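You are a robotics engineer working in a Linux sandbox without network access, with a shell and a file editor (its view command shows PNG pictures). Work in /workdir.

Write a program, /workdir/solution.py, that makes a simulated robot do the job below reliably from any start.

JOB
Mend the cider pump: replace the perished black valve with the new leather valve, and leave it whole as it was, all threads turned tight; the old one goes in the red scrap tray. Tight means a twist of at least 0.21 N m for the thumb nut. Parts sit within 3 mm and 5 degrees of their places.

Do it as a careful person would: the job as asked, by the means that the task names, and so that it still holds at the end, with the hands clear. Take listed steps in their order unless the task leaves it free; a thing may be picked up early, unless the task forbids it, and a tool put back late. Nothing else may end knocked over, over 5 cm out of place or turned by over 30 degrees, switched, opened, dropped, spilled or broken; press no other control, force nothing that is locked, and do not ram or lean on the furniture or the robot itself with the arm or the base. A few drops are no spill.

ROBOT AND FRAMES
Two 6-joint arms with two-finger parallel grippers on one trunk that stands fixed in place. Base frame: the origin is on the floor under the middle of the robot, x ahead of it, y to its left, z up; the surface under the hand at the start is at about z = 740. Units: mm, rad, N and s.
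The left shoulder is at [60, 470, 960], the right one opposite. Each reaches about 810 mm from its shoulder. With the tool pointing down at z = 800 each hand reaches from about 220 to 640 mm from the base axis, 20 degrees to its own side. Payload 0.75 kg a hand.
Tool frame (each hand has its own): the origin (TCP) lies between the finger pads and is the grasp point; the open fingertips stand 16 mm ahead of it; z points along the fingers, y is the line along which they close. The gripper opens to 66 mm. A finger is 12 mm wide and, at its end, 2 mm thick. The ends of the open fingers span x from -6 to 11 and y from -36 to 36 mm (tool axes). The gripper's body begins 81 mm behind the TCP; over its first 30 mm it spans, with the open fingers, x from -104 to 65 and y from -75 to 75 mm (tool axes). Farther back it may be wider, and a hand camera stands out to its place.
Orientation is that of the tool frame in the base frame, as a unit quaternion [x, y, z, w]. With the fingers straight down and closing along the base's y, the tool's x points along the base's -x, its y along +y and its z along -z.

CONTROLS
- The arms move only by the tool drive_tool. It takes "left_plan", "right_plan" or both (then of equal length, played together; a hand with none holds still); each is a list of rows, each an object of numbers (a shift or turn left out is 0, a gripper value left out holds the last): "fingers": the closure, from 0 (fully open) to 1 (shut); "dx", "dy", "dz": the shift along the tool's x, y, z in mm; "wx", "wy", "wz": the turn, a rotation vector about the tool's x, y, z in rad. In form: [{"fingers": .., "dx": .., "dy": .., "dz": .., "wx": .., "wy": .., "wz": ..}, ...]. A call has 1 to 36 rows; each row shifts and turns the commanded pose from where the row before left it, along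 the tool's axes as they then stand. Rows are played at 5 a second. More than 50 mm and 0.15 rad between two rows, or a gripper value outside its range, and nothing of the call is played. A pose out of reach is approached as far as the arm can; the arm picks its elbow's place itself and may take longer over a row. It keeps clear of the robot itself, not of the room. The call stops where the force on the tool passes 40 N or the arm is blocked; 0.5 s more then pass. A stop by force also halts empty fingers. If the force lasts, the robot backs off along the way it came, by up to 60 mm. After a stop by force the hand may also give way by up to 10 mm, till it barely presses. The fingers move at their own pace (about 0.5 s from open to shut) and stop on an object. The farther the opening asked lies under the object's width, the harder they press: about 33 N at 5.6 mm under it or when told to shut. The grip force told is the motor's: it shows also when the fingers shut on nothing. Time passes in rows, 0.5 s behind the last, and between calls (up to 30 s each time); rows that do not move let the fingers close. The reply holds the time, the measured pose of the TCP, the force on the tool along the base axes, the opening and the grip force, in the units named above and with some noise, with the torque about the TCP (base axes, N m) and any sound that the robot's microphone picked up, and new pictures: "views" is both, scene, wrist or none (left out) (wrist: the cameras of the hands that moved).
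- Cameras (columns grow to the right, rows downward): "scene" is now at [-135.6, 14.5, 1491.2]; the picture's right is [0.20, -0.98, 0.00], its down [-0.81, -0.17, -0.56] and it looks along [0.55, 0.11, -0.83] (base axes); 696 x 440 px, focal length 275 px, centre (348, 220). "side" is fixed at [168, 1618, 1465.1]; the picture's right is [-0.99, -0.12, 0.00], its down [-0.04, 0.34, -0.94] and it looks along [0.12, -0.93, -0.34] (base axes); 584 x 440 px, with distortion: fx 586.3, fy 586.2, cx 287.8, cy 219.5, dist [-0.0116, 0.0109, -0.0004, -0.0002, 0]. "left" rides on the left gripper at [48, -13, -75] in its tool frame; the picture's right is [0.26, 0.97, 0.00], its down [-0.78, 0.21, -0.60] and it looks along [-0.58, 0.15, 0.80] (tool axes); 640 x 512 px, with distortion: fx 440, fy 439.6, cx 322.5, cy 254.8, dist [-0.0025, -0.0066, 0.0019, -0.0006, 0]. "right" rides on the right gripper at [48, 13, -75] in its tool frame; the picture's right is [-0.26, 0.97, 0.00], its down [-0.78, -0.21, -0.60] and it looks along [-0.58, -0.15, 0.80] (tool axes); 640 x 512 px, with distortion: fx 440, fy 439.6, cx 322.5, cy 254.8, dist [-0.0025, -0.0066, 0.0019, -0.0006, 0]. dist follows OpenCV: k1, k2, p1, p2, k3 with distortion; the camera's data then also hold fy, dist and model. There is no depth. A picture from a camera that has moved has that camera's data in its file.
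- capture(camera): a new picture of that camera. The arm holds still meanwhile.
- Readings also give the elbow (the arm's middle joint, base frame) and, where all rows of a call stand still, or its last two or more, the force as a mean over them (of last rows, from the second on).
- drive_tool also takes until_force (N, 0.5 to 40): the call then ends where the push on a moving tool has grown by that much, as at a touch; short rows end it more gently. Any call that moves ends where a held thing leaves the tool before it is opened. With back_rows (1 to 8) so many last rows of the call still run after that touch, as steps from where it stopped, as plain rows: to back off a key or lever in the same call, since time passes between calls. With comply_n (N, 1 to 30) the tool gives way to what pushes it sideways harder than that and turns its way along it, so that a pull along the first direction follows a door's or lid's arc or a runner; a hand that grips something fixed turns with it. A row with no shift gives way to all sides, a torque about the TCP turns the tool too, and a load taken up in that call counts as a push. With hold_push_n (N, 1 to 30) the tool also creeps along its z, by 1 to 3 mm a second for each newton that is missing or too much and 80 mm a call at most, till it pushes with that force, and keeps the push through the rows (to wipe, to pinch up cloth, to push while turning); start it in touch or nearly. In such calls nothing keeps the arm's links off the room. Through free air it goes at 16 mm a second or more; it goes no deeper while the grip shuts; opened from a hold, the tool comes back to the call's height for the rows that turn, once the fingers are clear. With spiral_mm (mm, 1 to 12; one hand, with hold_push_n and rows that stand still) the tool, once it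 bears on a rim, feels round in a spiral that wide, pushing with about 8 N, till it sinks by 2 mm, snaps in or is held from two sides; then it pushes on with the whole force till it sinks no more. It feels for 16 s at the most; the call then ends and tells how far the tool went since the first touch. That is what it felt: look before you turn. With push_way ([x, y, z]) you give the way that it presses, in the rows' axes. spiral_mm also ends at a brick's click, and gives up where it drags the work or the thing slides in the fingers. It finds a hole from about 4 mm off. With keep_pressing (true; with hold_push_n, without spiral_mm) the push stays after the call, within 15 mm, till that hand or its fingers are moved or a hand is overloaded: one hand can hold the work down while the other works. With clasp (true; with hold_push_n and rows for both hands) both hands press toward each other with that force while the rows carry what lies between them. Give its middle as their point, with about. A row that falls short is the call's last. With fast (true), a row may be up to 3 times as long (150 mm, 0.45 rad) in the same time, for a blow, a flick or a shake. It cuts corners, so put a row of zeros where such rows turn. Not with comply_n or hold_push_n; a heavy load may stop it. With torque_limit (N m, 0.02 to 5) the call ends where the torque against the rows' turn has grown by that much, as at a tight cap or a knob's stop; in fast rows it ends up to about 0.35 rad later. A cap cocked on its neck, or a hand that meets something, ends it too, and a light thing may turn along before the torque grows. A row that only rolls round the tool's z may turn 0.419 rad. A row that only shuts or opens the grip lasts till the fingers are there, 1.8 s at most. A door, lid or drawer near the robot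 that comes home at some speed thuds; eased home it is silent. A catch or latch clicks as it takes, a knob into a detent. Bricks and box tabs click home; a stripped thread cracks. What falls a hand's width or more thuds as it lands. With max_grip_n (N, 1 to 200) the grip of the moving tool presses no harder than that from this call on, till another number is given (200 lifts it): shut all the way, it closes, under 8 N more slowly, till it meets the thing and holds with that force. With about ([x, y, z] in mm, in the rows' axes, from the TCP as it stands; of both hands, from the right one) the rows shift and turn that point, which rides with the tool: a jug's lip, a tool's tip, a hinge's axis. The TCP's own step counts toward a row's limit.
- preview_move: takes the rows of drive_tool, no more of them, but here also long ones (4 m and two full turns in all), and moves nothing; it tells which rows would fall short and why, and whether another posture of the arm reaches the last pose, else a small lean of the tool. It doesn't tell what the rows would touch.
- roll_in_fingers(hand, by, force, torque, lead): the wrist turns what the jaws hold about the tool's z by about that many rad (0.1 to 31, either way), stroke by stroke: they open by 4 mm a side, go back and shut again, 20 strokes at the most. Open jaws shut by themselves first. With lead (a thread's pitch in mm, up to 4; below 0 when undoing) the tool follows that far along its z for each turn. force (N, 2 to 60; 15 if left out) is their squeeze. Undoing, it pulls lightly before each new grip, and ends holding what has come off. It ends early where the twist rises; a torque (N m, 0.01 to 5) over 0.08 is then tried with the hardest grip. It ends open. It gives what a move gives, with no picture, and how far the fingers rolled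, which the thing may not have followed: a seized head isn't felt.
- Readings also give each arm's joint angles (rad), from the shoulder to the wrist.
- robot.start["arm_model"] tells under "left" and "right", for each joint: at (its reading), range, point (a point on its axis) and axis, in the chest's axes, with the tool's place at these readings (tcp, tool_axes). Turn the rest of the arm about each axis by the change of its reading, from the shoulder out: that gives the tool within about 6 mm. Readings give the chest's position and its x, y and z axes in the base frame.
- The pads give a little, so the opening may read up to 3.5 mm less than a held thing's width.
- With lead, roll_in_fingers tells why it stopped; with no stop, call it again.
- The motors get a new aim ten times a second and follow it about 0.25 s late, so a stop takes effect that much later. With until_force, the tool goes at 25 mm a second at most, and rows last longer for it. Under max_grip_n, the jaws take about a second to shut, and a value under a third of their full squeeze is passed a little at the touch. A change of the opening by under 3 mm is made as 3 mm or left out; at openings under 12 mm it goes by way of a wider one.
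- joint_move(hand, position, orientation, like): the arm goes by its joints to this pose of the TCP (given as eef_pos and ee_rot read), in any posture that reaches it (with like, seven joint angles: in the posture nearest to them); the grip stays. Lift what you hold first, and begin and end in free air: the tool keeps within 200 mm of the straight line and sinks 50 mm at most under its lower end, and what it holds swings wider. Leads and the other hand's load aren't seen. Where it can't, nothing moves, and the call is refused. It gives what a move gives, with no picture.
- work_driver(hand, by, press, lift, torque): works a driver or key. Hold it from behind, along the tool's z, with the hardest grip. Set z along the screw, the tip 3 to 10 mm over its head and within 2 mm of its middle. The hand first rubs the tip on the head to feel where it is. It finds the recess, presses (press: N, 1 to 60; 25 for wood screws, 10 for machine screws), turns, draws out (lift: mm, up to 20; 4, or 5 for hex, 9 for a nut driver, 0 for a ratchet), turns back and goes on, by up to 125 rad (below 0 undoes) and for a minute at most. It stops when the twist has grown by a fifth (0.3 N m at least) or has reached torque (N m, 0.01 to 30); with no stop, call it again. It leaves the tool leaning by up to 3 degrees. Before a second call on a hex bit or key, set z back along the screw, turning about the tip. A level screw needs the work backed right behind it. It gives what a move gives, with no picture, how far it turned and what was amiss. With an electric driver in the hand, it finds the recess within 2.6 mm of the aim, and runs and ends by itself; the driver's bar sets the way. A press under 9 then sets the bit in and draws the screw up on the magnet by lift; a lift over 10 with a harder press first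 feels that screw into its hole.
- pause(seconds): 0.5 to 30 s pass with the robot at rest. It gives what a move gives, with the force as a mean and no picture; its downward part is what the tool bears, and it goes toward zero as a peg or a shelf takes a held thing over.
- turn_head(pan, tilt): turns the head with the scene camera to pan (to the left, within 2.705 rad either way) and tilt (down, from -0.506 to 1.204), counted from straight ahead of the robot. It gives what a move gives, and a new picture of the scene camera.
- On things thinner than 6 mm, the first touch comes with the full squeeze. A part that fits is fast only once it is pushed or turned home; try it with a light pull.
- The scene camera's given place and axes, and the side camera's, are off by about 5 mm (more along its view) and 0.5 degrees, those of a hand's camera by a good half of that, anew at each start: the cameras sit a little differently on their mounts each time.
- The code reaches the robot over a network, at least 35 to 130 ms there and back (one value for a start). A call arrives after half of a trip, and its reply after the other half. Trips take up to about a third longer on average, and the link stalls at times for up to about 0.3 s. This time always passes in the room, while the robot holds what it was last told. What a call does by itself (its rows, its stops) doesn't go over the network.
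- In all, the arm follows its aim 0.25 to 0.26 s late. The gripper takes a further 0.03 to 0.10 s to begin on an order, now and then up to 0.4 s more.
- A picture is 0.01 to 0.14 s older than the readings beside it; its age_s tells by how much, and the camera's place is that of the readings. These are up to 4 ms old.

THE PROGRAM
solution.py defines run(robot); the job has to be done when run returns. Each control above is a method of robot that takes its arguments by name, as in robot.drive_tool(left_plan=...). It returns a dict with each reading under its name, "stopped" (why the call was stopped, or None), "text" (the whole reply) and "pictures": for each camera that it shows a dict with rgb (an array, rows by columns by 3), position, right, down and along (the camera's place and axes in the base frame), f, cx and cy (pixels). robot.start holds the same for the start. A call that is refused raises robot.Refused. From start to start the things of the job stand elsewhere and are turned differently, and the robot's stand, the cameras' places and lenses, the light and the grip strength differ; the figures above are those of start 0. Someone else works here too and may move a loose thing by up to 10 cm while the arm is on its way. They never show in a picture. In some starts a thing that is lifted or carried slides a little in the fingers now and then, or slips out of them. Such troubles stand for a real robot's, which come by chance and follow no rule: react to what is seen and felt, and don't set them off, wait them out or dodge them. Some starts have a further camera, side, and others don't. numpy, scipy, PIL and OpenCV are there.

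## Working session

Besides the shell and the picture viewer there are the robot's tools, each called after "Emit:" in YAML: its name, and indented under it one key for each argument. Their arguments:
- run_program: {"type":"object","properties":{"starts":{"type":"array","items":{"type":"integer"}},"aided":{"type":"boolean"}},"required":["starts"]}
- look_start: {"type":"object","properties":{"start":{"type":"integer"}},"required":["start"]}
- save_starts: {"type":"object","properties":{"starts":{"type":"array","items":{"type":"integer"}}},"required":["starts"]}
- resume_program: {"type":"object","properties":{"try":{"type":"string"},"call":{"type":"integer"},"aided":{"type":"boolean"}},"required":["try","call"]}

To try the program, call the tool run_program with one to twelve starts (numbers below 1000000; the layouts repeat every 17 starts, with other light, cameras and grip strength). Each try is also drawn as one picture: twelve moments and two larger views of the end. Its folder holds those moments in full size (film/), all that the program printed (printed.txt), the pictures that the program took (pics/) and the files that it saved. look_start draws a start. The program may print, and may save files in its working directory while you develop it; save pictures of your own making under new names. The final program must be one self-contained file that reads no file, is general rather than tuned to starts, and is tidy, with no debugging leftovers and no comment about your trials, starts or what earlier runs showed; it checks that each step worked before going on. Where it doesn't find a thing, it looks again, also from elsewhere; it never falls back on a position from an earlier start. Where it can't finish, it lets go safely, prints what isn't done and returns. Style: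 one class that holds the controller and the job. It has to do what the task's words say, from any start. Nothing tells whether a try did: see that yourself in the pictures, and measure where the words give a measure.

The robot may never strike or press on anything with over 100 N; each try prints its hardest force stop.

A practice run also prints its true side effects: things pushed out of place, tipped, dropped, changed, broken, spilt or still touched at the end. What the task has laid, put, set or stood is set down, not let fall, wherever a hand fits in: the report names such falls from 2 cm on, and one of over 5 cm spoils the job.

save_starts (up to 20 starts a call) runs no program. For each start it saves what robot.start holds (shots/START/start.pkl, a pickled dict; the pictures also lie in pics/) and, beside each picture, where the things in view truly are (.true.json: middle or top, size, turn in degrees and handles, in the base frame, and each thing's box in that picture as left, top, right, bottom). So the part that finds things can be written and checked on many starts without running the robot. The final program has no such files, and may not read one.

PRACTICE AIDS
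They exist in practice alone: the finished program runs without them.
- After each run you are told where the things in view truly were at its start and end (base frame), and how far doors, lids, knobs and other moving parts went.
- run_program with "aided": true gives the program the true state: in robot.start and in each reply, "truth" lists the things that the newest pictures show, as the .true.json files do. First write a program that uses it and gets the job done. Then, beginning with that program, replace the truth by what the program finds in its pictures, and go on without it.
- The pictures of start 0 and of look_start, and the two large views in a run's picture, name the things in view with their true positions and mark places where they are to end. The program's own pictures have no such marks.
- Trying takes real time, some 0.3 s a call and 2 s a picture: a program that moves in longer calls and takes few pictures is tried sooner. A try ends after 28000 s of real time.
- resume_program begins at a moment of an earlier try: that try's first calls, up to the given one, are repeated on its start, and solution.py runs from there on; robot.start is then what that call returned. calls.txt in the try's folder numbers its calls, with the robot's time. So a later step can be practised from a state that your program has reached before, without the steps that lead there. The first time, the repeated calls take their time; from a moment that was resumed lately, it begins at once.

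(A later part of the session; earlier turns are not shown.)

```bash
cd /workdir && ls && wc -l src/*.py dev.py && cat mk.sh
```

```text
V.pkl
__pycache__
dbg.py
dev.py
errs.pkl
errs2.pkl
exp.py
exp_base.py
fing.pkl
lay.py
mk.sh
mock.py
mont.py
pics
rep.py
runs
shots
show.py
solution.py
src
src_old
start0
t1.py
t10.py
t11.py
t12.py
t13.py
t14.py
t15.py
t16.py
t17.py
t18.py
t2.py
t3.py
t4.py
t5.py
t6.py
t7.py
t8.py
t9.py
v
   76 src/a_geom.py
  144 src/b_solid.py
   70 src/c_parts.py
  273 src/d_view.py
  135 src/e_arm.py
   63 src/f_body.py
  188 src/m_core.py
  138 src/n_world.py
  162 src/o_plan.py
  403 src/p_job.py
    4 src/z_run.py
   80 dev.py
 1736 total
#!/bin/sh
# mk.sh: final program; mk.sh dev [LAST [RUN STEP]]: with the logging subclass, stopping before step LAST, resuming at STEP of RUN
cd /workdir
if [ "$1" = dev ]; then
 cat src/[a-y]_*.py dev.py > solution.py
 echo "LAST=${2:-None}" >> solution.py
 if [ -n "$3" ]; then echo "RESUME=('$3',$4)" >> solution.py; grep "STEP $4 " runs/$3/dev.txt; else echo "RESUME=None" >> solution.py; fi
else cat src/[a-z]_*.py > solution.py; fi
python3 -m py_compile solution.py
```

```bash
cd /workdir && cat src/a_geom.py src/b_solid.py src/c_parts.py
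```

```text
from itertools import product
from types import SimpleNamespace as Record

import cv2
import numpy as np
from scipy.optimize import least_squares
from scipy.spatial.transform import Rotation

# ---------------------------------------------------------------- geometry

TABLE = 740.0
BENCH = ((200.0, 620.0), (-560.0, 560.0))  # the x and y of the table that the hands can get at
UP = np.array([0.0, 0.0, 1.0])


def turn(vector):
    return Rotation.from_rotvec(np.array(vector, float)).as_matrix()


def turn_of(matrix):
    return Rotation.from_matrix(matrix[:3, :3]).as_rotvec()


def frame(position=(0, 0, 0), rotation=None):
    pose = np.eye(4)
    pose[:3, 3] = position
    if rotation is not None:
        pose[:3, :3] = rotation
    return pose


def inverse(pose):
    return frame(-pose[:3, :3].T @ pose[:3, 3], pose[:3, :3].T)


def apply(pose, points):
    return np.asarray(points, float) @ pose[:3, :3].T + pose[:3, 3]


def unit(vector):
    vector = np.asarray(vector, float)
    return vector / (np.linalg.norm(vector, axis=-1, keepdims=True) + 1e-12)


def wrap(angle):
    return (angle + np.pi) % (2 * np.pi) - np.pi


def heading(vector):
    return float(np.arctan2(vector[1], vector[0]))


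def level(angle):
    return np.array([np.cos(angle), np.sin(angle), 0.0])


def aligning(a, b):
    """The least rotation that takes direction a to direction b."""
    axis = np.cross(unit(a), unit(b))
    return turn(unit(axis) * np.arctan2(np.linalg.norm(axis), unit(a) @ unit(b)))


def nudged(pose, step, pivot):
    """The pose shifted by step[:3] and turned by step[3:] about the pivot, in the outer axes."""
    rotation = turn(step[3:])
    return frame(pivot + step[:3] + rotation @ (pose[:3, 3] - pivot), rotation @ pose[:3, :3])


def standing(x, y, z, yaw=0.0):
    return frame((x, y, z), turn(UP * yaw))


def backed(tool, back=0.0, up=0.0):
    """The tool's pose drawn back along its fingers and raised."""
    return frame(UP * up - tool[:3, 2] * back) @ tool


# ---------------------------------------------------------------- solids and their outlines

def round_solid(stuff, radius, low, high, x=0.0, y=0.0, top=None, bore=0.0, rims='lh'):
    """An upright cylinder, cone or tube; rims names those of its low and high rims that show."""
    return Record(stuff=stuff, place=frame((x, y, low)), half=None, radius=radius, bore=bore,
                  top=radius if top is None else top, length=high - low, rims=rims)


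def pipe(stuff, radius, start, end, rims=''):
    way = np.subtract(end, start)
    return Record(stuff=stuff, place=frame(start, aligning(UP, way)), half=None, radius=radius,
                  bore=0.0, top=radius, length=np.linalg.norm(way), rims=rims)


def block(stuff, length, width, low, high, x=0.0, y=0.0, rims='lhs'):
    """A box; rims names those of its low, high and side edges that show."""
    return Record(stuff=stuff, place=frame((x, y, (low + high) / 2)),
                  half=np.array([length, width, high - low]) / 2, rims=rims)


def placed(solids, pose):
    return [Record(**{**vars(solid), 'place': pose @ solid.place}) for solid in solids]


def middle_of(solids):
    return np.mean([solid.place[:3, 3] for solid in solids], 0)


def entry(solid, origin, rays):
    """Where each ray origin + t * ray enters the solid (t; inf where it misses)."""
    back = inverse(solid.place)
    o, d = apply(back, origin), rays @ back[:3, :3].T + 1e-9
    if solid.half is not None:
        a, b = (-solid.half - o) / d, (solid.half - o) / d
        near, far = np.minimum(a, b).max(1), np.maximum(a, b).min(1)
        return np.where((near < far) & (near > 0), near, np.inf)

    def crossing(radius, slope):
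        r = radius + slope * o[2]
        qa = d[:, 0] ** 2 + d[:, 1] ** 2 - (slope * d[:, 2]) ** 2
        qb = o[0] * d[:, 0] + o[1] * d[:, 1] - slope * r * d[:, 2]
        square = qb ** 2 - qa * (o[0] ** 2 + o[1] ** 2 - r ** 2)
        root = np.sqrt(np.where(square > 0, square, np.nan))
        return (-qb - root) / qa, (-qb + root) / qa

    slope = (solid.top - solid.radius) / solid.length
    a, b = -o[2] / d[:, 2], (solid.length - o[2]) / d[:, 2]
    near, far = np.minimum(a, b), np.maximum(a, b)
    at = o + near[:, None] * d
    across = np.hypot(at[:, 0], at[:, 1])
    first = np.where((across <= solid.radius + slope * at[:, 2]) & (across >= solid.bore), near, np.inf)
    walls = [crossing(solid.radius, slope)[0]] + ([crossing(solid.bore, 0.0)[1]] if solid.bore else [])
    for wall in walls:
        first = np.where((wall > near) & (wall < far) & (wall < first), wall, first)
    return np.where(first > 0, first, np.inf)


def cast(scene, origin, rays):
    """The nearest hit of each ray among (solids, pose) pairs, and the stuff that it is made of."""
    depth, stuff = np.full(len(rays), np.inf), np.zeros(len(rays), int)
    for solids, pose in scene:
        back = inverse(pose)
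        o, d = apply(back, origin), rays @ back[:3, :3].T
        for solid in solids:
            t = entry(solid, o, d)
            stuff = np.where(t < depth, solid.stuff, stuff)
            depth = np.minimum(t, depth)
    return depth, stuff


def outline(solids, eye, spacing):
    """Points and tangents along the rims, edges and silhouettes of solids as seen from the eye."""
    points, tangents = [], []
    for solid in solids:
        lines, rings = [], []
        if solid.half is not None:
            for axis in range(3):
                for signs in ((1, 1), (1, -1), (-1, 1), (-1, -1)):
                    corner = np.roll((1,) + signs, axis) * solid.half
                    if ('s' if axis == 2 else 'h' if corner[2] > 0 else 'l') in solid.rims:
                        lines.append((corner, corner * np.roll((-1, 1, 1), axis)))
        else:
            o = apply(inverse(solid.place), eye)
            slope = (solid.top - solid.radius) / solid.length
            cosine = (solid.radius + slope * o[2]) / (np.hypot(o[0], o[1]) + 1e-9)
            if abs(cosine) < 1:
                for side in (-1, 1):
                    out = level(heading(o) + side * np.arccos(cosine))
                    lines.append((out * solid.radius, out * solid.top + UP * solid.length))
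            if 'l' in solid.rims:
                rings.append((solid.radius, 0.0))
            if 'h' in solid.rims:
                rings.append((solid.top, solid.length))
            if solid.bore and 'b' in solid.rims:
                rings.append((solid.bore, solid.length))
        local = [np.zeros((0, 6))]
        for a, b in lines:
            count = int(round(np.linalg.norm(b - a) / spacing))
            along = (np.arange(count)[:, None] + 0.5) / max(count, 1)
            local.append(np.hstack([a + along * (b - a), np.tile(unit(b - a), (count, 1))]))
        for radius, z in rings:
            angle = np.linspace(0, 2 * np.pi, max(10, int(2 * np.pi * radius / spacing)), endpoint=False)
            c, s = np.cos(angle), np.sin(angle)
            local.append(np.column_stack([radius * c, radius * s, z + 0 * c, -s, c, 0 * c]))
        local = np.vstack(local)
        points.append(apply(solid.place, local[:, :3]))
        tangents.append(local[:, 3:] @ solid.place[:3, :3].T)
    return np.vstack(points), np.vstack(tangents)


def distance(solids, pose, points):
    """How far each point lies outside the solids."""
    local, least = apply(inverse(pose), points), np.full(len(points), np.inf)
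    for solid in solids:
        at = (local - solid.place[:3, 3]) @ solid.place[:3, :3]
        if solid.half is not None:
            beyond = np.abs(at) - solid.half
        else:
            across = np.hypot(at[:, 0], at[:, 1])
            radius = solid.radius + (solid.top - solid.radius) * np.clip(at[:, 2] / solid.length, 0, 1)
            beyond = np.column_stack([np.maximum(across - radius, (solid.bore or -np.inf) - across),
                                      np.abs(at[:, 2] - solid.length / 2) - solid.length / 2])
        least = np.minimum(least, np.linalg.norm(np.maximum(beyond, 0), axis=1) + np.minimum(beyond.max(1), 0))
    return least


def skin(solids, spacing):
    """Points all over the faces of the solids."""
    found = []
    for solid in solids:
        if solid.half is not None:
            grid = np.stack(np.meshgrid(*[np.linspace(-half, half, int(2 * half / spacing) + 2)
                                          for half in solid.half]), -1).reshape(-1, 3)
            local = grid[(np.abs(grid) >= solid.half).any(1)]
        else:
            rings = [(solid.radius + (solid.top - solid.radius) * share, solid.length * share)
                     for share in np.linspace(0, 1, int(solid.length / spacing) + 2)]
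            rings += [(radius, z) for outer, z in ((solid.radius, 0), (solid.top, solid.length))
                      for radius in np.arange(outer - spacing, solid.bore, -spacing)]
            local = np.array([level(angle) * radius + UP * z for radius, z in rings
                              for angle in np.linspace(0, 2 * np.pi, int(6.3 * radius / spacing) + 3)[1:]])
        found.append(apply(solid.place, local))
    return np.vstack(found)

# ---------------------------------------------------------------- the parts, each about its own bottom middle
# In the foot's axes x runs along the line of the two tie rods and the spout points along -y.

OTHER, WOOD, STEEL, GREEN, COPPER, BRASS, LEATHER, RED, RUBBER = range(9)
ROD_X, ROD_TOP, THREAD_PITCH = 58.0, 163.0, 1.25

FOOT = [block(WOOD, 220, 150, 0.4, 24), block(GREEN, 149.6, 37.6, 24, 34),
        round_solid(GREEN, 38.3, 24, 41.6), round_solid(GREEN, 36, 41.6, 50.4, bore=29.6, rims='hb'),
        pipe(BRASS, 6.8, (0, 30, 33.8), (0, 72, 33.8))]
HEAD = [round_solid(GREEN, 28.9, 0, 9.8), round_solid(GREEN, 16.9, 9.8, 23, rims='h'),
        pipe(BRASS, 5.5, (0, -15, 16.6), (0, -45.5, 18.2)), pipe(BRASS, 5.5, (0, -45.5, 18.2), (0, -57.2, 9.6)),
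        pipe(BRASS, 5.5, (0, -57.2, 9.6), (0, -60.4, -1.5))]
TRAY = [block(RED, 120, 120, 0, 4, rims='')]
for sign in (-1, 1):
    FOOT += [round_solid(STEEL, 6.5, 34, 38, sign * ROD_X), round_solid(STEEL, 3.9, 38, ROD_TOP, sign * ROD_X, rims='')]
    HEAD += [round_solid(GREEN, 11.8, 0, 9.8, sign * ROD_X), block(GREEN, 24, 17.7, 0, 9.6, sign * 38.3)]
    TRAY += [block(RED, 4, 116, 4, 25, x=sign * 63, rims='h'), block(RED, 116, 4, 4, 25, y=sign * 63, rims='h')]
BARREL = [round_solid(COPPER, 27.8, 0, 100, rims='l')]
KNOB = [round_solid(STEEL, 5.8, -20, 0, rims=''), round_solid(WOOD, 11.9, 0, 12, rims='l'),
        round_solid(WOOD, 11.9, 12, 18, top=18, rims=''), round_solid(WOOD, 18, 18, 32, rims=''),
        round_solid(WOOD, 18, 32, 36, top=15.5, rims=''), round_solid(WOOD, 15.5, 36, 38.5, top=5, rims='')]
NUT = [round_solid(BRASS, 9, 0, 6.4, rims='l'), round_solid(BRASS, 14, 6.4, 17.7, bore=4, rims='lhb')]
NEW_VALVE = [round_solid(LEATHER, 27, 0, 4, rims='h'), round_solid(BRASS, 12, 4, 18)]
OLD_VALVE = [round_solid(RUBBER, 27, 0, 4, rims='h'), round_solid(RUBBER, 12, 4, 18, rims='h')]
GUARD = [round_solid(STEEL, 22.5, 0, 3, bore=16, rims='h'), round_solid(STEEL, 22.5, 21, 27)]
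DISH = [round_solid(OTHER, 85, 0, 12, bore=48)]
ROBOT = [block(OTHER, 600, 1400, 700, 832, x=-110)] + [round_solid(OTHER, 70, 832, 1050, 60, y) for y in (-470, 470)]


def part(solids, quality=0.5, colour=0.4, yaws=(0.0,), **grip):
    """A part counts as seen from that quality and colour of fit on, and is sought at those yaws.

    It is gripped with the pad point (tool axes) on its axis at height, from jaws opened to opening, which then
    read within widths. The tool has one of the leans, comes in from the standoff, and frees the part by a lift."""
    points = skin(solids, 9.0)
    return Record(solids=solids, skin=points, radius=np.hypot(*points.T[:2]).max(), top=points[:, 2].max(),
                  quality=quality, colour=colour, yaws=yaws, **grip)


NUT_GRIP = dict(pad=(0, 0, 8), height=12, opening=38, widths=(22, 30), leans=(0, 0.2, 0.4, 0.55), lift=20,
                standoff=32)
VALVE_GRIP = dict(pad=(2, 0, 12), height=13, opening=40, widths=(18, 27), leans=(0.6, 0.75, 0.9, 0.3, 0), lift=32,
                  standoff=50)
NUTS = ('first nut', 'second nut')
PARTS = {
    'foot': part(FOOT, colour=0.3, yaws=np.arange(-12, 0) * np.pi / 12),
    'tray': part(TRAY, quality=0.45, yaws=np.arange(6) * np.pi / 12),
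    'head': part(HEAD, colour=0.0), 'knob': part(KNOB), 'dish': part(DISH),
    'barrel': part(BARREL, colour=0.2, pad=(0, 0, 5), height=76, opening=66, widths=(50, 58),
                   leans=(1.22, 1.32, 1.42), lift=40, standoff=55),
    'guard': part(GUARD, pad=(2, 0, 6), height=23.5, opening=58, widths=(39, 48), leans=(0.6, 0.75, 0.9), lift=30,
                  standoff=50),
    'old valve': part(OLD_VALVE, quality=0.3, **VALVE_GRIP),
    'new valve': part(NEW_VALVE, quality=0.6, colour=0.3, **VALVE_GRIP),
    **{name: part(NUT, quality=0.55, colour=0.2, **NUT_GRIP) for name in NUTS}}

# Where each part belongs: on which other part, and at which place in that part's axes.
SEATS = {'old valve': ('foot', frame((0, 0, 42))), 'guard': ('foot', frame((0, 0, 46))),
         'barrel': ('foot', frame((0, 0, 46))), 'head': ('barrel', frame((0, 0, 100))),
         'knob': ('head', frame((0, 0, 40))),
         NUTS[0]: ('foot', frame((-ROD_X, 0, 156))), NUTS[1]: ('foot', frame((ROD_X, 0, 156)))}
SUNK_KNOB = frame((0, 0, 23))
TRAY_FLOOR = frame((0, 0, 4))


def grasp(name, way, lean):
    """The tool's pose, in the part's axes, that grips it from that heading and with that lean."""
    axes = aimed(way, lean)
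    return frame(UP * PARTS[name].height - axes @ PARTS[name].pad, axes)
```

```bash
cd /workdir && cat src/d_view.py src/e_arm.py src/f_body.py
```

```text
# ---------------------------------------------------------------- pictures

def make_view(picture, pose):
    """An undistorted picture whose camera stands at the pose (axes: right, down, along)."""
    focal = np.array([picture['f'], picture.get('fy', picture['f'])], float)
    centre = np.array([picture['cx'], picture['cy']], float)
    rgb = np.ascontiguousarray(picture['rgb'][..., :3])
    if picture.get('dist') is not None:
        lens = np.array([[focal[0], 0, centre[0]], [0, focal[1], centre[1]], [0, 0, 1]])
        rgb = cv2.undistort(rgb, lens, np.array(picture['dist'], float))
    tone = cv2.GaussianBlur(16 * np.sqrt(rgb.astype(np.float32)), (0, 0), 0.7)
    free = np.zeros(rgb.shape[:2], bool)
    free[5:-5, 5:-5] = True
    return Record(rgb=rgb, tone=tone, focal=focal, centre=centre, pose=pose, free=free, clues=None)


def camera_pose(picture):
    axes = np.column_stack([picture['right'], picture['down'], picture['along']])
    return frame(picture['position'], Rotation.from_matrix(axes).as_matrix())


def project(view, points):
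    seen = apply(inverse(view.pose), points)
    return seen[..., :2] / np.maximum(seen[..., 2:], 1.0) * view.focal + view.centre


def rays_of(view, pixels):
    flat = (np.asarray(pixels, float) - view.centre) / view.focal
    return np.concatenate([flat, np.ones(flat.shape[:-1] + (1,))], -1) @ view.pose[:3, :3].T


def on_level(view, pixels, z):
    rays, eye = rays_of(view, pixels), view.pose[:3, 3]
    return eye + rays * (z - eye[2]) / np.minimum(rays[..., 2:], -1e-3)


def pick(image, pixels):
    column = np.clip(np.rint(pixels[..., 0]).astype(int), 0, image.shape[1] - 1)
    row = np.clip(np.rint(pixels[..., 1]).astype(int), 0, image.shape[0] - 1)
    return image[row, column]


def image_normals(view, points, tangents):
    pixels = project(view, points)
    along = unit(project(view, points + 0.1 * tangents) - pixels)
    return pixels, np.column_stack([along[:, 1], -along[:, 0]])


def profiles(image, pixels, normals, offsets):
    """The picture's values along each normal, averaged a little across it."""
    total = 0
    for side in (-1.5, 0.0, 1.5):
        at = (pixels + side * normals[:, ::-1] * (1, -1))[:, None] + offsets[None, :, None] * normals[:, None]
        at = at.astype(np.float32)
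        total = total + cv2.remap(image, at[..., 0], at[..., 1], cv2.INTER_LINEAR,
                                  borderMode=cv2.BORDER_REPLICATE)
    return total / 3


def best_peak(strength, score, offsets):
    """For each row the offset, between samples, of the peak of strength with the best score."""
    peak = (strength[:, 1:-1] >= strength[:, 2:]) & (strength[:, 1:-1] > strength[:, :-2])
    score = score[:, 1:-1] * peak
    rows, at = np.arange(len(score)), score.argmax(1) + 1
    a, b, c = strength[rows, at - 1], strength[rows, at], strength[rows, at + 1]
    shift = np.clip(0.5 * (a - c) / (a - 2 * b + c - 1e-6), -1, 1) * (offsets[1] - offsets[0])
    return offsets[at] + shift, b * (score.max(1) > 0)


# ---------------------------------------------------------------- the fingers, as the hand camera sees them

FINGER_BACK, FINGER_TIP_BACK = (-26.15, 6.65, -50.0), (-2.07, -0.07, 16.34)
FINGER_TIP_FRONT, FINGER_FRONT = (8.14, 0.02, 16.52), (17.05, 22.3, -30.0)
FINGER_TIP_OUTER = (8.14, 1.38, 16.06)
FINGER_ROOT = [(22, 7, -42), (22, 60, -42), (-26, 7, -50), (-26, 60, -50), (20, 7, -64), (20, 60, -64)]


def finger_points(points, width, side):
    return (np.array(points, float) + (0, width / 2, 0)) * (1, side, 1)


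def calibrate(picture, mount, width):
    """The hand camera's pose in the tool frame, from the straight edges of the open fingers."""
    points, tangents = [], []
    for side in (-1, 1):
        corner = FINGER_TIP_OUTER if side * mount[1, 3] > 0 else FINGER_TIP_FRONT
        for ends, span in (((FINGER_BACK, FINGER_TIP_BACK), (0.1, 0.95, 30)),
                           ((FINGER_TIP_BACK, FINGER_TIP_FRONT), (0.2, 0.8, 12)),
                           ((corner, FINGER_FRONT), (0.06, 0.7, 25))):
            a, b = finger_points(ends, width, side)
            points.append(a + np.linspace(*span)[:, None] * (b - a))
            tangents.append(np.tile(unit(b - a) * side, (span[2], 1)))
    points, tangents = np.vstack(points), np.vstack(tangents)
    view = make_view(picture, mount)
    bright = cv2.GaussianBlur(view.rgb.astype(np.float32), (0, 0), 0.8).max(2)
    spread = np.array([3, 3, 3, 0.004, 0.004, 0.004])
    step = np.zeros(6)
    for reach in (45, 30, 20, 12, 6, 3):
        view.pose = nudged(mount, step, mount[:3, 3])
        pixels, normals = image_normals(view, points, tangents)
        offsets = np.arange(-reach - 4, reach + 4.1, 0.5)
        values = profiles(bright, pixels, normals, offsets)
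        rise = values[:, 8:-4] - values[:, 4:-8]
        shift, strength = best_peak(rise, rise * (values[:, :-12] < 70), offsets[6:-6])
        good = (strength > 15) & pick(view.free, pixels)
        found = pixels + shift[:, None] * normals

        def misfit(trial):
            view.pose = nudged(mount, trial, mount[:3, 3])
            return np.r_[((project(view, points) - found) * normals).sum(1)[good], trial / spread]

        step = least_squares(misfit, step, loss='cauchy', f_scale=max(1, reach / 5), x_scale=spread).x
    return nudged(mount, step, mount[:3, 3]), np.sum(np.abs(misfit(step)[:-6]) < 1.2) / len(points)


def mask_fingers(view, mount, width):
    """Marks the fingers' share of a hand camera's picture as not free."""
    tool_view = Record(pose=mount, focal=view.focal, centre=view.centre)
    mask = np.zeros(view.free.shape, np.uint8)
    blade = [FINGER_BACK, FINGER_TIP_BACK, FINGER_TIP_FRONT, FINGER_TIP_OUTER, FINGER_FRONT, (-29, 7.4, -58),
             (20, 29, -45), (18, 7, -58)]
    for side in (-1, 1):
        for piece in (blade, FINGER_ROOT):
            corners = project(tool_view, finger_points(piece, width, side))
            cv2.fillConvexPoly(mask, cv2.convexHull(np.rint(corners).astype(np.int32)), 1)
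    view.free &= cv2.dilate(mask, np.ones((9, 9), np.uint8)) == 0


# ---------------------------------------------------------------- fitting a part's outline to a picture

def visible_outline(view, solids, pose, others, pixel_spacing):
    eye = view.pose[:3, 3]
    middle = apply(pose, middle_of(solids))
    spacing = pixel_spacing * np.linalg.norm(middle - eye) / view.focal[0]
    points, tangents = outline(solids, apply(inverse(pose), eye), spacing)
    keep = pick(view.free, project(view, apply(pose, points)))
    points, tangents = points[keep], tangents[keep]
    rays = apply(pose, points) - eye
    depth, _ = cast([(solids, pose)] + list(others), eye, rays)
    keep = (1 - depth) * np.linalg.norm(rays, axis=1) < 0.8
    return points[keep], tangents[keep]


def refine(view, solids, pose, guess, spread, others, reaches):
    """Draws the outline onto the picture's edges; spread is how far the pose may stray from the guess."""
    middle = middle_of(solids)
    result = Record(pose=pose, quality=0.0, count=0, weight=np.diag(spread ** -2.0))
    for reach in reaches:
        points, tangents = visible_outline(view, solids, pose, others, 5.0)
        if len(points) < 15:
            return Record(pose=pose, quality=0.0, count=0, weight=result.weight)
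        pixels, normals = image_normals(view, apply(pose, points), tangents @ pose[:3, :3].T)
        offsets = np.arange(-reach - 1.5, reach + 1.6, 0.5)
        values = profiles(view.tone, pixels, normals, offsets)
        rise = np.linalg.norm(values[:, 2:] - values[:, :-2], axis=2)
        offsets = offsets[1:-1]
        shift, strength = best_peak(rise, np.minimum(rise, 25) * np.exp(-(offsets / reach) ** 2), offsets)
        found, trust = pixels + shift[:, None] * normals, np.clip((strength - 3) / 9, 0, 1)
        for _ in range(3):
            spots, pivot = apply(pose, points), apply(pose, middle)
            here = project(view, spots)
            error = ((found - here) * normals).sum(1)
            slope = np.column_stack([((project(view, spots + 0.01 * axis) - here) * normals).sum(1) / 0.01
                                     for axis in np.eye(3)])
            slope = np.hstack([slope, np.cross(spots - pivot, slope)])
            share = 0.25 * trust / (1 + (error / max(0.8, reach / 3)) ** 2)
            weight = slope.T @ (slope * share[:, None]) + np.diag(spread ** -2.0)
            stray = np.r_[pivot - apply(guess, middle), turn_of(pose @ inverse(guess))]
            pose = nudged(pose, np.linalg.solve(weight, slope.T @ (share * error) - stray / spread ** 2), pivot)
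        result = Record(pose=pose, quality=float(np.mean(trust * (np.abs(error) < 1.5))), count=len(points),
                        weight=weight)
    return result


# For each stuff that has a colour of its own: log(green / red), log(blue / green), and how far each may stray.
HUES = {GREEN: (0.25, -0.18, 0.22, 0.2), COPPER: (-0.65, -0.42, 0.25, 0.2), BRASS: (-0.34, -0.66, 0.25, 0.22),
        LEATHER: (-0.3, -0.45, 0.14, 0.1), RED: (-0.9, -0.11, 0.4, 0.2)}
EDGE_WAYS = 8


def clues(view):
    """Maps from 0 to 1 of the edges in each of their ways, followed by one for the colour of each stuff."""
    if view.clues is None:
        soft = cv2.GaussianBlur(view.tone, (0, 0), 1.8)
        across, down = cv2.Sobel(soft, -1, 1, 0) / 40, cv2.Sobel(soft, -1, 0, 1) / 40
        edges = np.stack([np.minimum(np.linalg.norm(across * np.cos(way) + down * np.sin(way), axis=2), 1)
                          for way in np.arange(EDGE_WAYS) * np.pi / EDGE_WAYS], -1)
        edges = np.maximum(edges - 0.6 * np.roll(edges, EDGE_WAYS // 2, -1), 0)
        rgb = (soft / 16) ** 2 + 6
        u, v = np.log(rgb[..., 1] / rgb[..., 0]), np.log(rgb[..., 2] / rgb[..., 1])
        colours = np.zeros(u.shape + (RUBBER + 1,), np.float32)
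        for stuff, (u0, v0, du, dv) in HUES.items():
            colours[..., stuff] = np.clip(2 - 2 * np.hypot((u - u0) / du, (v - v0) / dv), 0, 1)
        colours[..., RUBBER] = np.clip((110 - rgb.max(2)) / 40, 0, 1)
        view.clues = np.where(view.free[..., None], np.dstack([edges, colours]), 0.1).astype(np.float32)
    return view.clues


def probes(view, solids, pose, others):
    """The points at which a part should show edges and colours, with the clue and the share of each."""
    eye = view.pose[:3, 3]
    points, tangents = visible_outline(view, solids, pose, others, 7.0)
    _, normals = image_normals(view, apply(pose, points), tangents @ pose[:3, :3].T)
    ways = np.rint(np.arctan2(normals[:, 1], normals[:, 0]) * EDGE_WAYS / np.pi).astype(int) % EDGE_WAYS
    corners = project(view, apply(pose, skin(solids, 40)))
    low, high = np.maximum(corners.min(0), 0), np.minimum(corners.max(0), view.rgb.shape[1::-1])
    pixels = np.stack(np.meshgrid(*np.linspace(low, high, 24).T), -1).reshape(-1, 2)
    rays = rays_of(view, pixels[pick(view.free, pixels)])
    depth, stuff = cast([(solids, pose)], eye, rays)
    keep = (depth < cast(others, eye, rays)[0]) & np.isin(stuff, [*HUES, RUBBER])
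    shares = np.r_[np.full(len(ways), 1 / max(len(ways), 1)), np.full(keep.sum(), 0.6 / max(keep.sum(), 1))]
    return (np.vstack([apply(pose, points), eye + rays[keep] * depth[keep, None]]),
            np.r_[ways, EDGE_WAYS + stuff[keep]], shares)


def agreement(view, pixels, layers, shares):
    maps = clues(view)
    columns = np.clip(np.rint(pixels[..., 0]).astype(int), 0, maps.shape[1] - 1)
    rows = np.clip(np.rint(pixels[..., 1]).astype(int), 0, maps.shape[0] - 1)
    return maps[rows, columns, layers] @ shares


def scan(view, solids, yaws, count):
    """The poses on the table at which a standing part best explains the picture, best first."""
    clues(view)
    whole = Record(**{**vars(view), 'free': np.ones((1, 1), bool)})
    size = np.ptp(skin(solids, 40)[:, 0])
    pitch, found = 50 + size / 2, []
    for x in np.arange(BENCH[0][0] + pitch / 2, BENCH[0][1] + pitch / 2, pitch):
        for y in np.arange(BENCH[1][0] + pitch / 2, BENCH[1][1] + pitch / 2, pitch):
            depth = apply(inverse(view.pose), (x, y, TABLE))[2]
            beside = np.abs(project(view, (x, y, TABLE)) - view.centre) - view.centre
            if not 60 < depth < 750 or beside.max() * depth / view.focal[0] > pitch / 2:
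                continue
            steps = np.linspace(-pitch / 2, pitch / 2, min(41, int(pitch / max(size / 30, depth / 180)) + 2))
            shifts = np.stack(np.meshgrid(steps, steps, [0.0]), -1).reshape(-1, 1, 3)
            for yaw in yaws:
                points, layers, shares = probes(whole, solids, standing(x, y, TABLE, yaw), ())
                score = agreement(view, project(view, points + shifts), layers, shares)
                found.append((score.max(), frame(shifts[score.argmax(), 0]) @ standing(x, y, TABLE, yaw)))
    return [pose for _, pose in sorted(found, key=lambda item: -item[0])[:count]]


def likely_shifts(view, solids, pose, others, reach, count):
    """The shifts in the picture, up to reach pixels, at which the part meets most clues."""
    points, layers, shares = probes(view, solids, pose, others)
    if len(points) < 10:
        return []
    pixels, steps = project(view, points), np.arange(-(reach // 3), reach // 3 + 1) * 3.0
    shifts = np.stack(np.meshgrid(steps, steps), -1)
    score = agreement(view, pixels + shifts[:, :, None], layers, shares)
    peaks = np.argwhere(score >= cv2.dilate(score, np.ones((5, 5), np.uint8)))
    return [shifts[row, column] for row, column in peaks[np.argsort(-score[tuple(peaks.T)])[:count]]]


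def fit(view, solids, guess, spread, others=(), reach=0, tries=3):
    """The pose of a part near the guess, searched up to reach pixels away, and how well it fits."""
    spread = np.array(spread, float)
    starts = [guess]
    middle = apply(guess, middle_of(solids))
    depth = apply(inverse(view.pose), middle)[2]
    for shift in likely_shifts(view, solids, guess, others, reach, tries) if reach else []:
        starts.append(frame(view.pose[:3, :2] @ (shift * depth / view.focal)) @ guess)
    rough = [refine(view, solids, start, guess, spread, others, (10, 8, 6, 4)) for start in starts]
    most = max(1, max(result.count for result in rough))
    best = max(rough, key=lambda result: result.quality * np.sqrt(result.count / most))
    best = refine(view, solids, best.pose, guess, spread, others, (5, 4, 3, 2.5))
    points, layers, _ = probes(view, solids, best.pose, others)
    coloured = layers >= EDGE_WAYS
    best.colour = agreement(view, project(view, points), layers, coloured / coloured.sum()) if coloured.any() else 1.0
    return best


# ---------------------------------------------------------------- the arms

DOWN = np.diag([-1.0, 1.0, -1.0])
MOVING = [0, 1, 3, 4, 5, 6]


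def aimed(way, lean):
    """The tool's axes when it leans from straight down toward the heading way, the jaws closing level."""
    return turn(UP * way) @ turn((0, -lean, 0)) @ DOWN


def make_arm(model, chest):
    """The six moving joints of an arm, as they stand at the model's readings, in the base frame."""
    points = apply(chest, np.array(model['point'])[MOVING])
    return Record(at=np.array(model['at'])[MOVING], limits=np.array(model['range'])[MOVING], points=points,
                  axes=unit(np.array(model['axis'])[MOVING] @ chest[:3, :3].T), shoulder=points[1],
                  tool=chest @ frame(model['tcp'], Rotation.from_matrix(np.array(model['tool_axes']).T).as_matrix()))


def forward(arm, joints):
    """The tool's pose, the joints' points, and how the TCP shifts and the tool turns with each joint."""
    total, points, axes = np.eye(4), [], []
    turns = Rotation.from_rotvec(arm.axes * (joints - arm.at)[:, None]).as_matrix()
    for point, axis, rotation in zip(arm.points, arm.axes, turns):
        points.append(apply(total, point))
        axes.append(total[:3, :3] @ axis)
        total = total @ frame(point - rotation @ point, rotation)
    tool = total @ arm.tool
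    return tool, np.array(points), np.hstack([np.cross(axes, tool[:3, 3] - points), axes]).T


def angle_about(axis, a, b):
    return np.arctan2(axis @ np.cross(a, b), a @ b - (a @ axis) * (b @ axis))


def solve(arm, pose):
    """The joints for a pose, elbow up and wrist bent forward; None if it is out of reach."""
    shoulder, elbow, wrist = arm.points[1], arm.points[2], arm.points[4]
    goal = apply(pose @ inverse(arm.tool), wrist) - shoulder
    upper, fore = elbow - shoulder, wrist - elbow
    cosine = (goal @ goal - upper @ upper - fore @ fore) / (2 * np.linalg.norm(upper) * np.linalg.norm(fore))
    if abs(cosine) >= 1:
        return None
    change = np.zeros(6)
    change[2] = np.arccos(cosine) - angle_about(arm.axes[2], upper, fore)
    change[0] = angle_about(arm.axes[0], wrist - shoulder, goal)
    change[1] = angle_about(arm.axes[1], upper + turn(arm.axes[2] * change[2]) @ fore,
                            turn(-arm.axes[0] * change[0]) @ goal)
    rest = (turn(arm.axes[0] * change[0]) @ turn(arm.axes[1] * (change[1] + change[2]))).T
    rest = rest @ pose[:3, :3] @ arm.tool[:3, :3].T
    along, pointing = unit(fore), arm.tool[:3, 2]
    change[4] = np.arccos(np.clip(along @ rest @ pointing, -1, 1)) - angle_about(arm.axes[4], along, pointing)
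    change[3] = angle_about(arm.axes[3], pointing, rest @ pointing)
    rest = (turn(arm.axes[3] * change[3]) @ turn(arm.axes[4] * change[4])).T @ rest
    change[5] = angle_about(arm.axes[5], arm.tool[:3, 0], rest @ arm.tool[:3, 0])
    return wrap(arm.at + change)


def ease(arm, joints):
    """How far (rad) the joints are from their stops, a straight elbow and a straight wrist."""
    if joints is None:
        return -1.0
    return min(np.min(joints - arm.limits[:, 0]), np.min(arm.limits[:, 1] - joints),
               joints[2] - 0.27, joints[4] - 0.2)


# The tool truly lies off its reading by offsets of the joints, of the arm's stand and of the tool's flange.
ERROR_SPREAD = np.r_[[0.007] * 3, [0.035] * 3, [0.003] * 12, [5.0] * 3, [0.01] * 3, [1.5] * 3, [0.006] * 3]
ERROR_REST = np.r_[[0.7] * 3, [0.004] * 3]


def carried(offset):
    """How a small shift and turn of a body at one point shows at another point, offset from it."""
    link = np.eye(6)
    link[:3, 3:] = np.cross(np.eye(3), offset).T
    return link


def error_terms(arm, joints):
    tool, _, slopes = forward(arm, joints)
    return np.hstack([slopes, slopes * np.sin(joints), slopes * np.cos(joints),
                      carried(tool[:3, 3] - arm.shoulder), np.kron(np.eye(2), tool[:3, :3])])


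# A joint trails its aim by a sag, plus its play in the way that it goes, plus a jerk of chance (rad).
PLAY = np.array([0.0025, 0.013, 0.007, 0.003, 0.004, 0.003])
JERK = np.array([0.002, 0.003, 0.003, 0.0025, 0.003, 0.003])
JOINT_SETS = np.array([[number >> joint & 1 for joint in range(6)] for number in range(1, 64)], bool)


def gap(pose, goal, point):
    """The shift of a point that rides with the pose, and the turn, that lead to the goal."""
    return np.r_[apply(goal, point) - apply(pose, point), turn_of(goal @ inverse(pose))]


def between(poses, step, angle):
    """The poses with so many more between them that no piece is longer than the step and the angle."""
    dense = poses[:1]
    for a, b in zip(poses, poses[1:]):
        shift, twist = b[:3, 3] - a[:3, 3], turn_of(inverse(a) @ b)
        count = int(max(1, np.ceil(np.linalg.norm(shift) / step), np.ceil(np.linalg.norm(twist) / angle)))
        dense += [frame(a[:3, 3] + shift * share, a[:3, :3] @ turn(twist * share))
                  for share in np.arange(1, count + 1) / count]
    return dense


def paced(arm, path, pace):
    """The joint path cut into rows of about pace mm, shorter at both ends."""
    tools = [forward(arm, joints)[0] for joints in path]
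    lengths = [max(np.linalg.norm(b[:3, 3] - a[:3, 3]), min(300, 9 * pace) * np.linalg.norm(turn_of(inverse(a) @ b)))
               for a, b in zip(tools, tools[1:])]
    along = np.cumsum([0] + lengths) + np.arange(len(path)) * 1e-6
    rows = np.arange(int(along[-1] / pace + 2.5))
    marks = np.cumsum(np.minimum(np.minimum(rows + 1, len(rows) - rows), 2.5))
    return np.column_stack([np.interp(marks / marks[-1] * along[-1], along, column) for column in np.array(path).T])


def rows_through(poses):
    steps = [inverse(a) @ b for a, b in zip(poses, poses[1:])]
    return [dict(zip(('dx', 'dy', 'dz', 'wx', 'wy', 'wz'), map(float, np.r_[step[:3, 3], turn_of(step)])))
            for step in steps]


def best_step(slopes, error):
    """The joint step that best takes out the error, sparing joints since each one that moves also jerks."""
    best = (np.inf, None)
    for chosen in JOINT_SETS:
        step = np.zeros(6)
        part = slopes[:, chosen]
        step[chosen] = np.linalg.solve(part.T @ part + np.eye(chosen.sum()) / 0.05 ** 2, part.T @ error)
        cost = np.sum((slopes @ step - error) ** 2) + np.sum((part * JERK[chosen]) ** 2)
        if cost < best[0]:
            best = (cost, step)
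    return best[1]

# ---------------------------------------------------------------- the room that a hand takes up

# Cross sections of a finger along the tool's z: z, least and most x, least and most y beyond the half opening.
FINGER_SECTIONS = np.array([(-76, -21, 21, 0, 24), (-62, -27, 28, 4, 24), (-46, -27, 28, 5, 23),
                            (-20, -15, 19, 3, 14), (0, -8, 13, 1, 6.5), (16.4, -2, 8, 0, 1.5)], float)
HAND_BOXES = [((-21, -75, -104), (21, 75, -74)), ((-104, -27, -142), (-50, 27, -88)),
              ((-50, -20, -136), (-21, 20, -96)), ((21, -28, -95), (62, 28, -66)),
              ((-32, -32, -160), (45, 32, -104)), ((-32, -32, -222), (32, 32, -160))]
HAND_SKIN = skin([Record(place=frame(np.add(low, high) / 2), half=np.subtract(high, low) / 2)
                  for low, high in HAND_BOXES], 9.0)


def finger_skin():
    points = []
    for z in np.linspace(FINGER_SECTIONS[0, 0], FINGER_SECTIONS[-1, 0], 19):
        x0, x1, y0, y1 = (np.interp(z, FINGER_SECTIONS[:, 0], column) for column in FINGER_SECTIONS.T[1:])
        points += [(x, y, z) for x in np.linspace(x0, x1, int((x1 - x0) / 6) + 2) for y in (y0, y1)]
        points += [(x, (y0 + y1) / 2, z) for x in (x0, x1)]
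    return np.array(points)


FINGER_SKIN = finger_skin()


def hand_skin(width, tips=True):
    fingers = FINGER_SKIN if tips else FINGER_SKIN[FINGER_SKIN[:, 2] < 3]
    return np.vstack([HAND_SKIN] + [finger_points(fingers, width, side) for side in (-1, 1)])


def room(arm, joints, tool, points, scene):
    """How much room the forearm and the points (tool axes) have, in margins, which grow away from the TCP."""
    elbow, wrist = forward(arm, joints)[1][[2, 4]]
    margins = np.r_[2 + 0.05 * np.linalg.norm(points, axis=1), [12] * 6]
    girths = np.r_[np.zeros(len(points)), [36] * 6]
    points = np.vstack([apply(tool, points), np.linspace(wrist, elbow, 6)])
    least = min(3.0, np.min((points[:, 2] - TABLE - girths) / margins))
    behind = points[:, 0] < 280
    if behind.any():
        least = min(least, np.min((distance(ROBOT, np.eye(4), points[behind]) - girths[behind]) / margins[behind]))
    for thing, pose in scene:
        away, reach = points - pose[:3, 3], girths + 3 * margins
        near = (np.hypot(away[:, 0], away[:, 1]) < thing.radius + reach) & (away[:, 2] < thing.top + reach)
        if near.any():
            least = min(least, np.min((distance(thing.solids, pose, points[near]) - girths[near]) / margins[near]))
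    return least


def turned(hold, angle, upright):
    """The hold turned anticlockwise about the part's axis, or else about the tool's own."""
    return standing(0, 0, 0, angle) @ hold if upright else hold @ standing(0, 0, 0, -angle)


def longest_run(flags):
    """Where the longest run of true flags begins, and how long it is."""
    changes = np.flatnonzero(np.diff(np.r_[0, flags, 0]))
    return max(zip(changes[::2], changes[1::2] - changes[::2]), key=lambda run: run[1], default=(0, 0))


def safest(merits):
    """Of merits all round a circle, the best one among good neighbours."""
    near = sum(np.roll(np.maximum(merits, 0), shift) * (9 - abs(shift)) for shift in range(-8, 9))
    return int(np.argmax(merits + near / 400))
```

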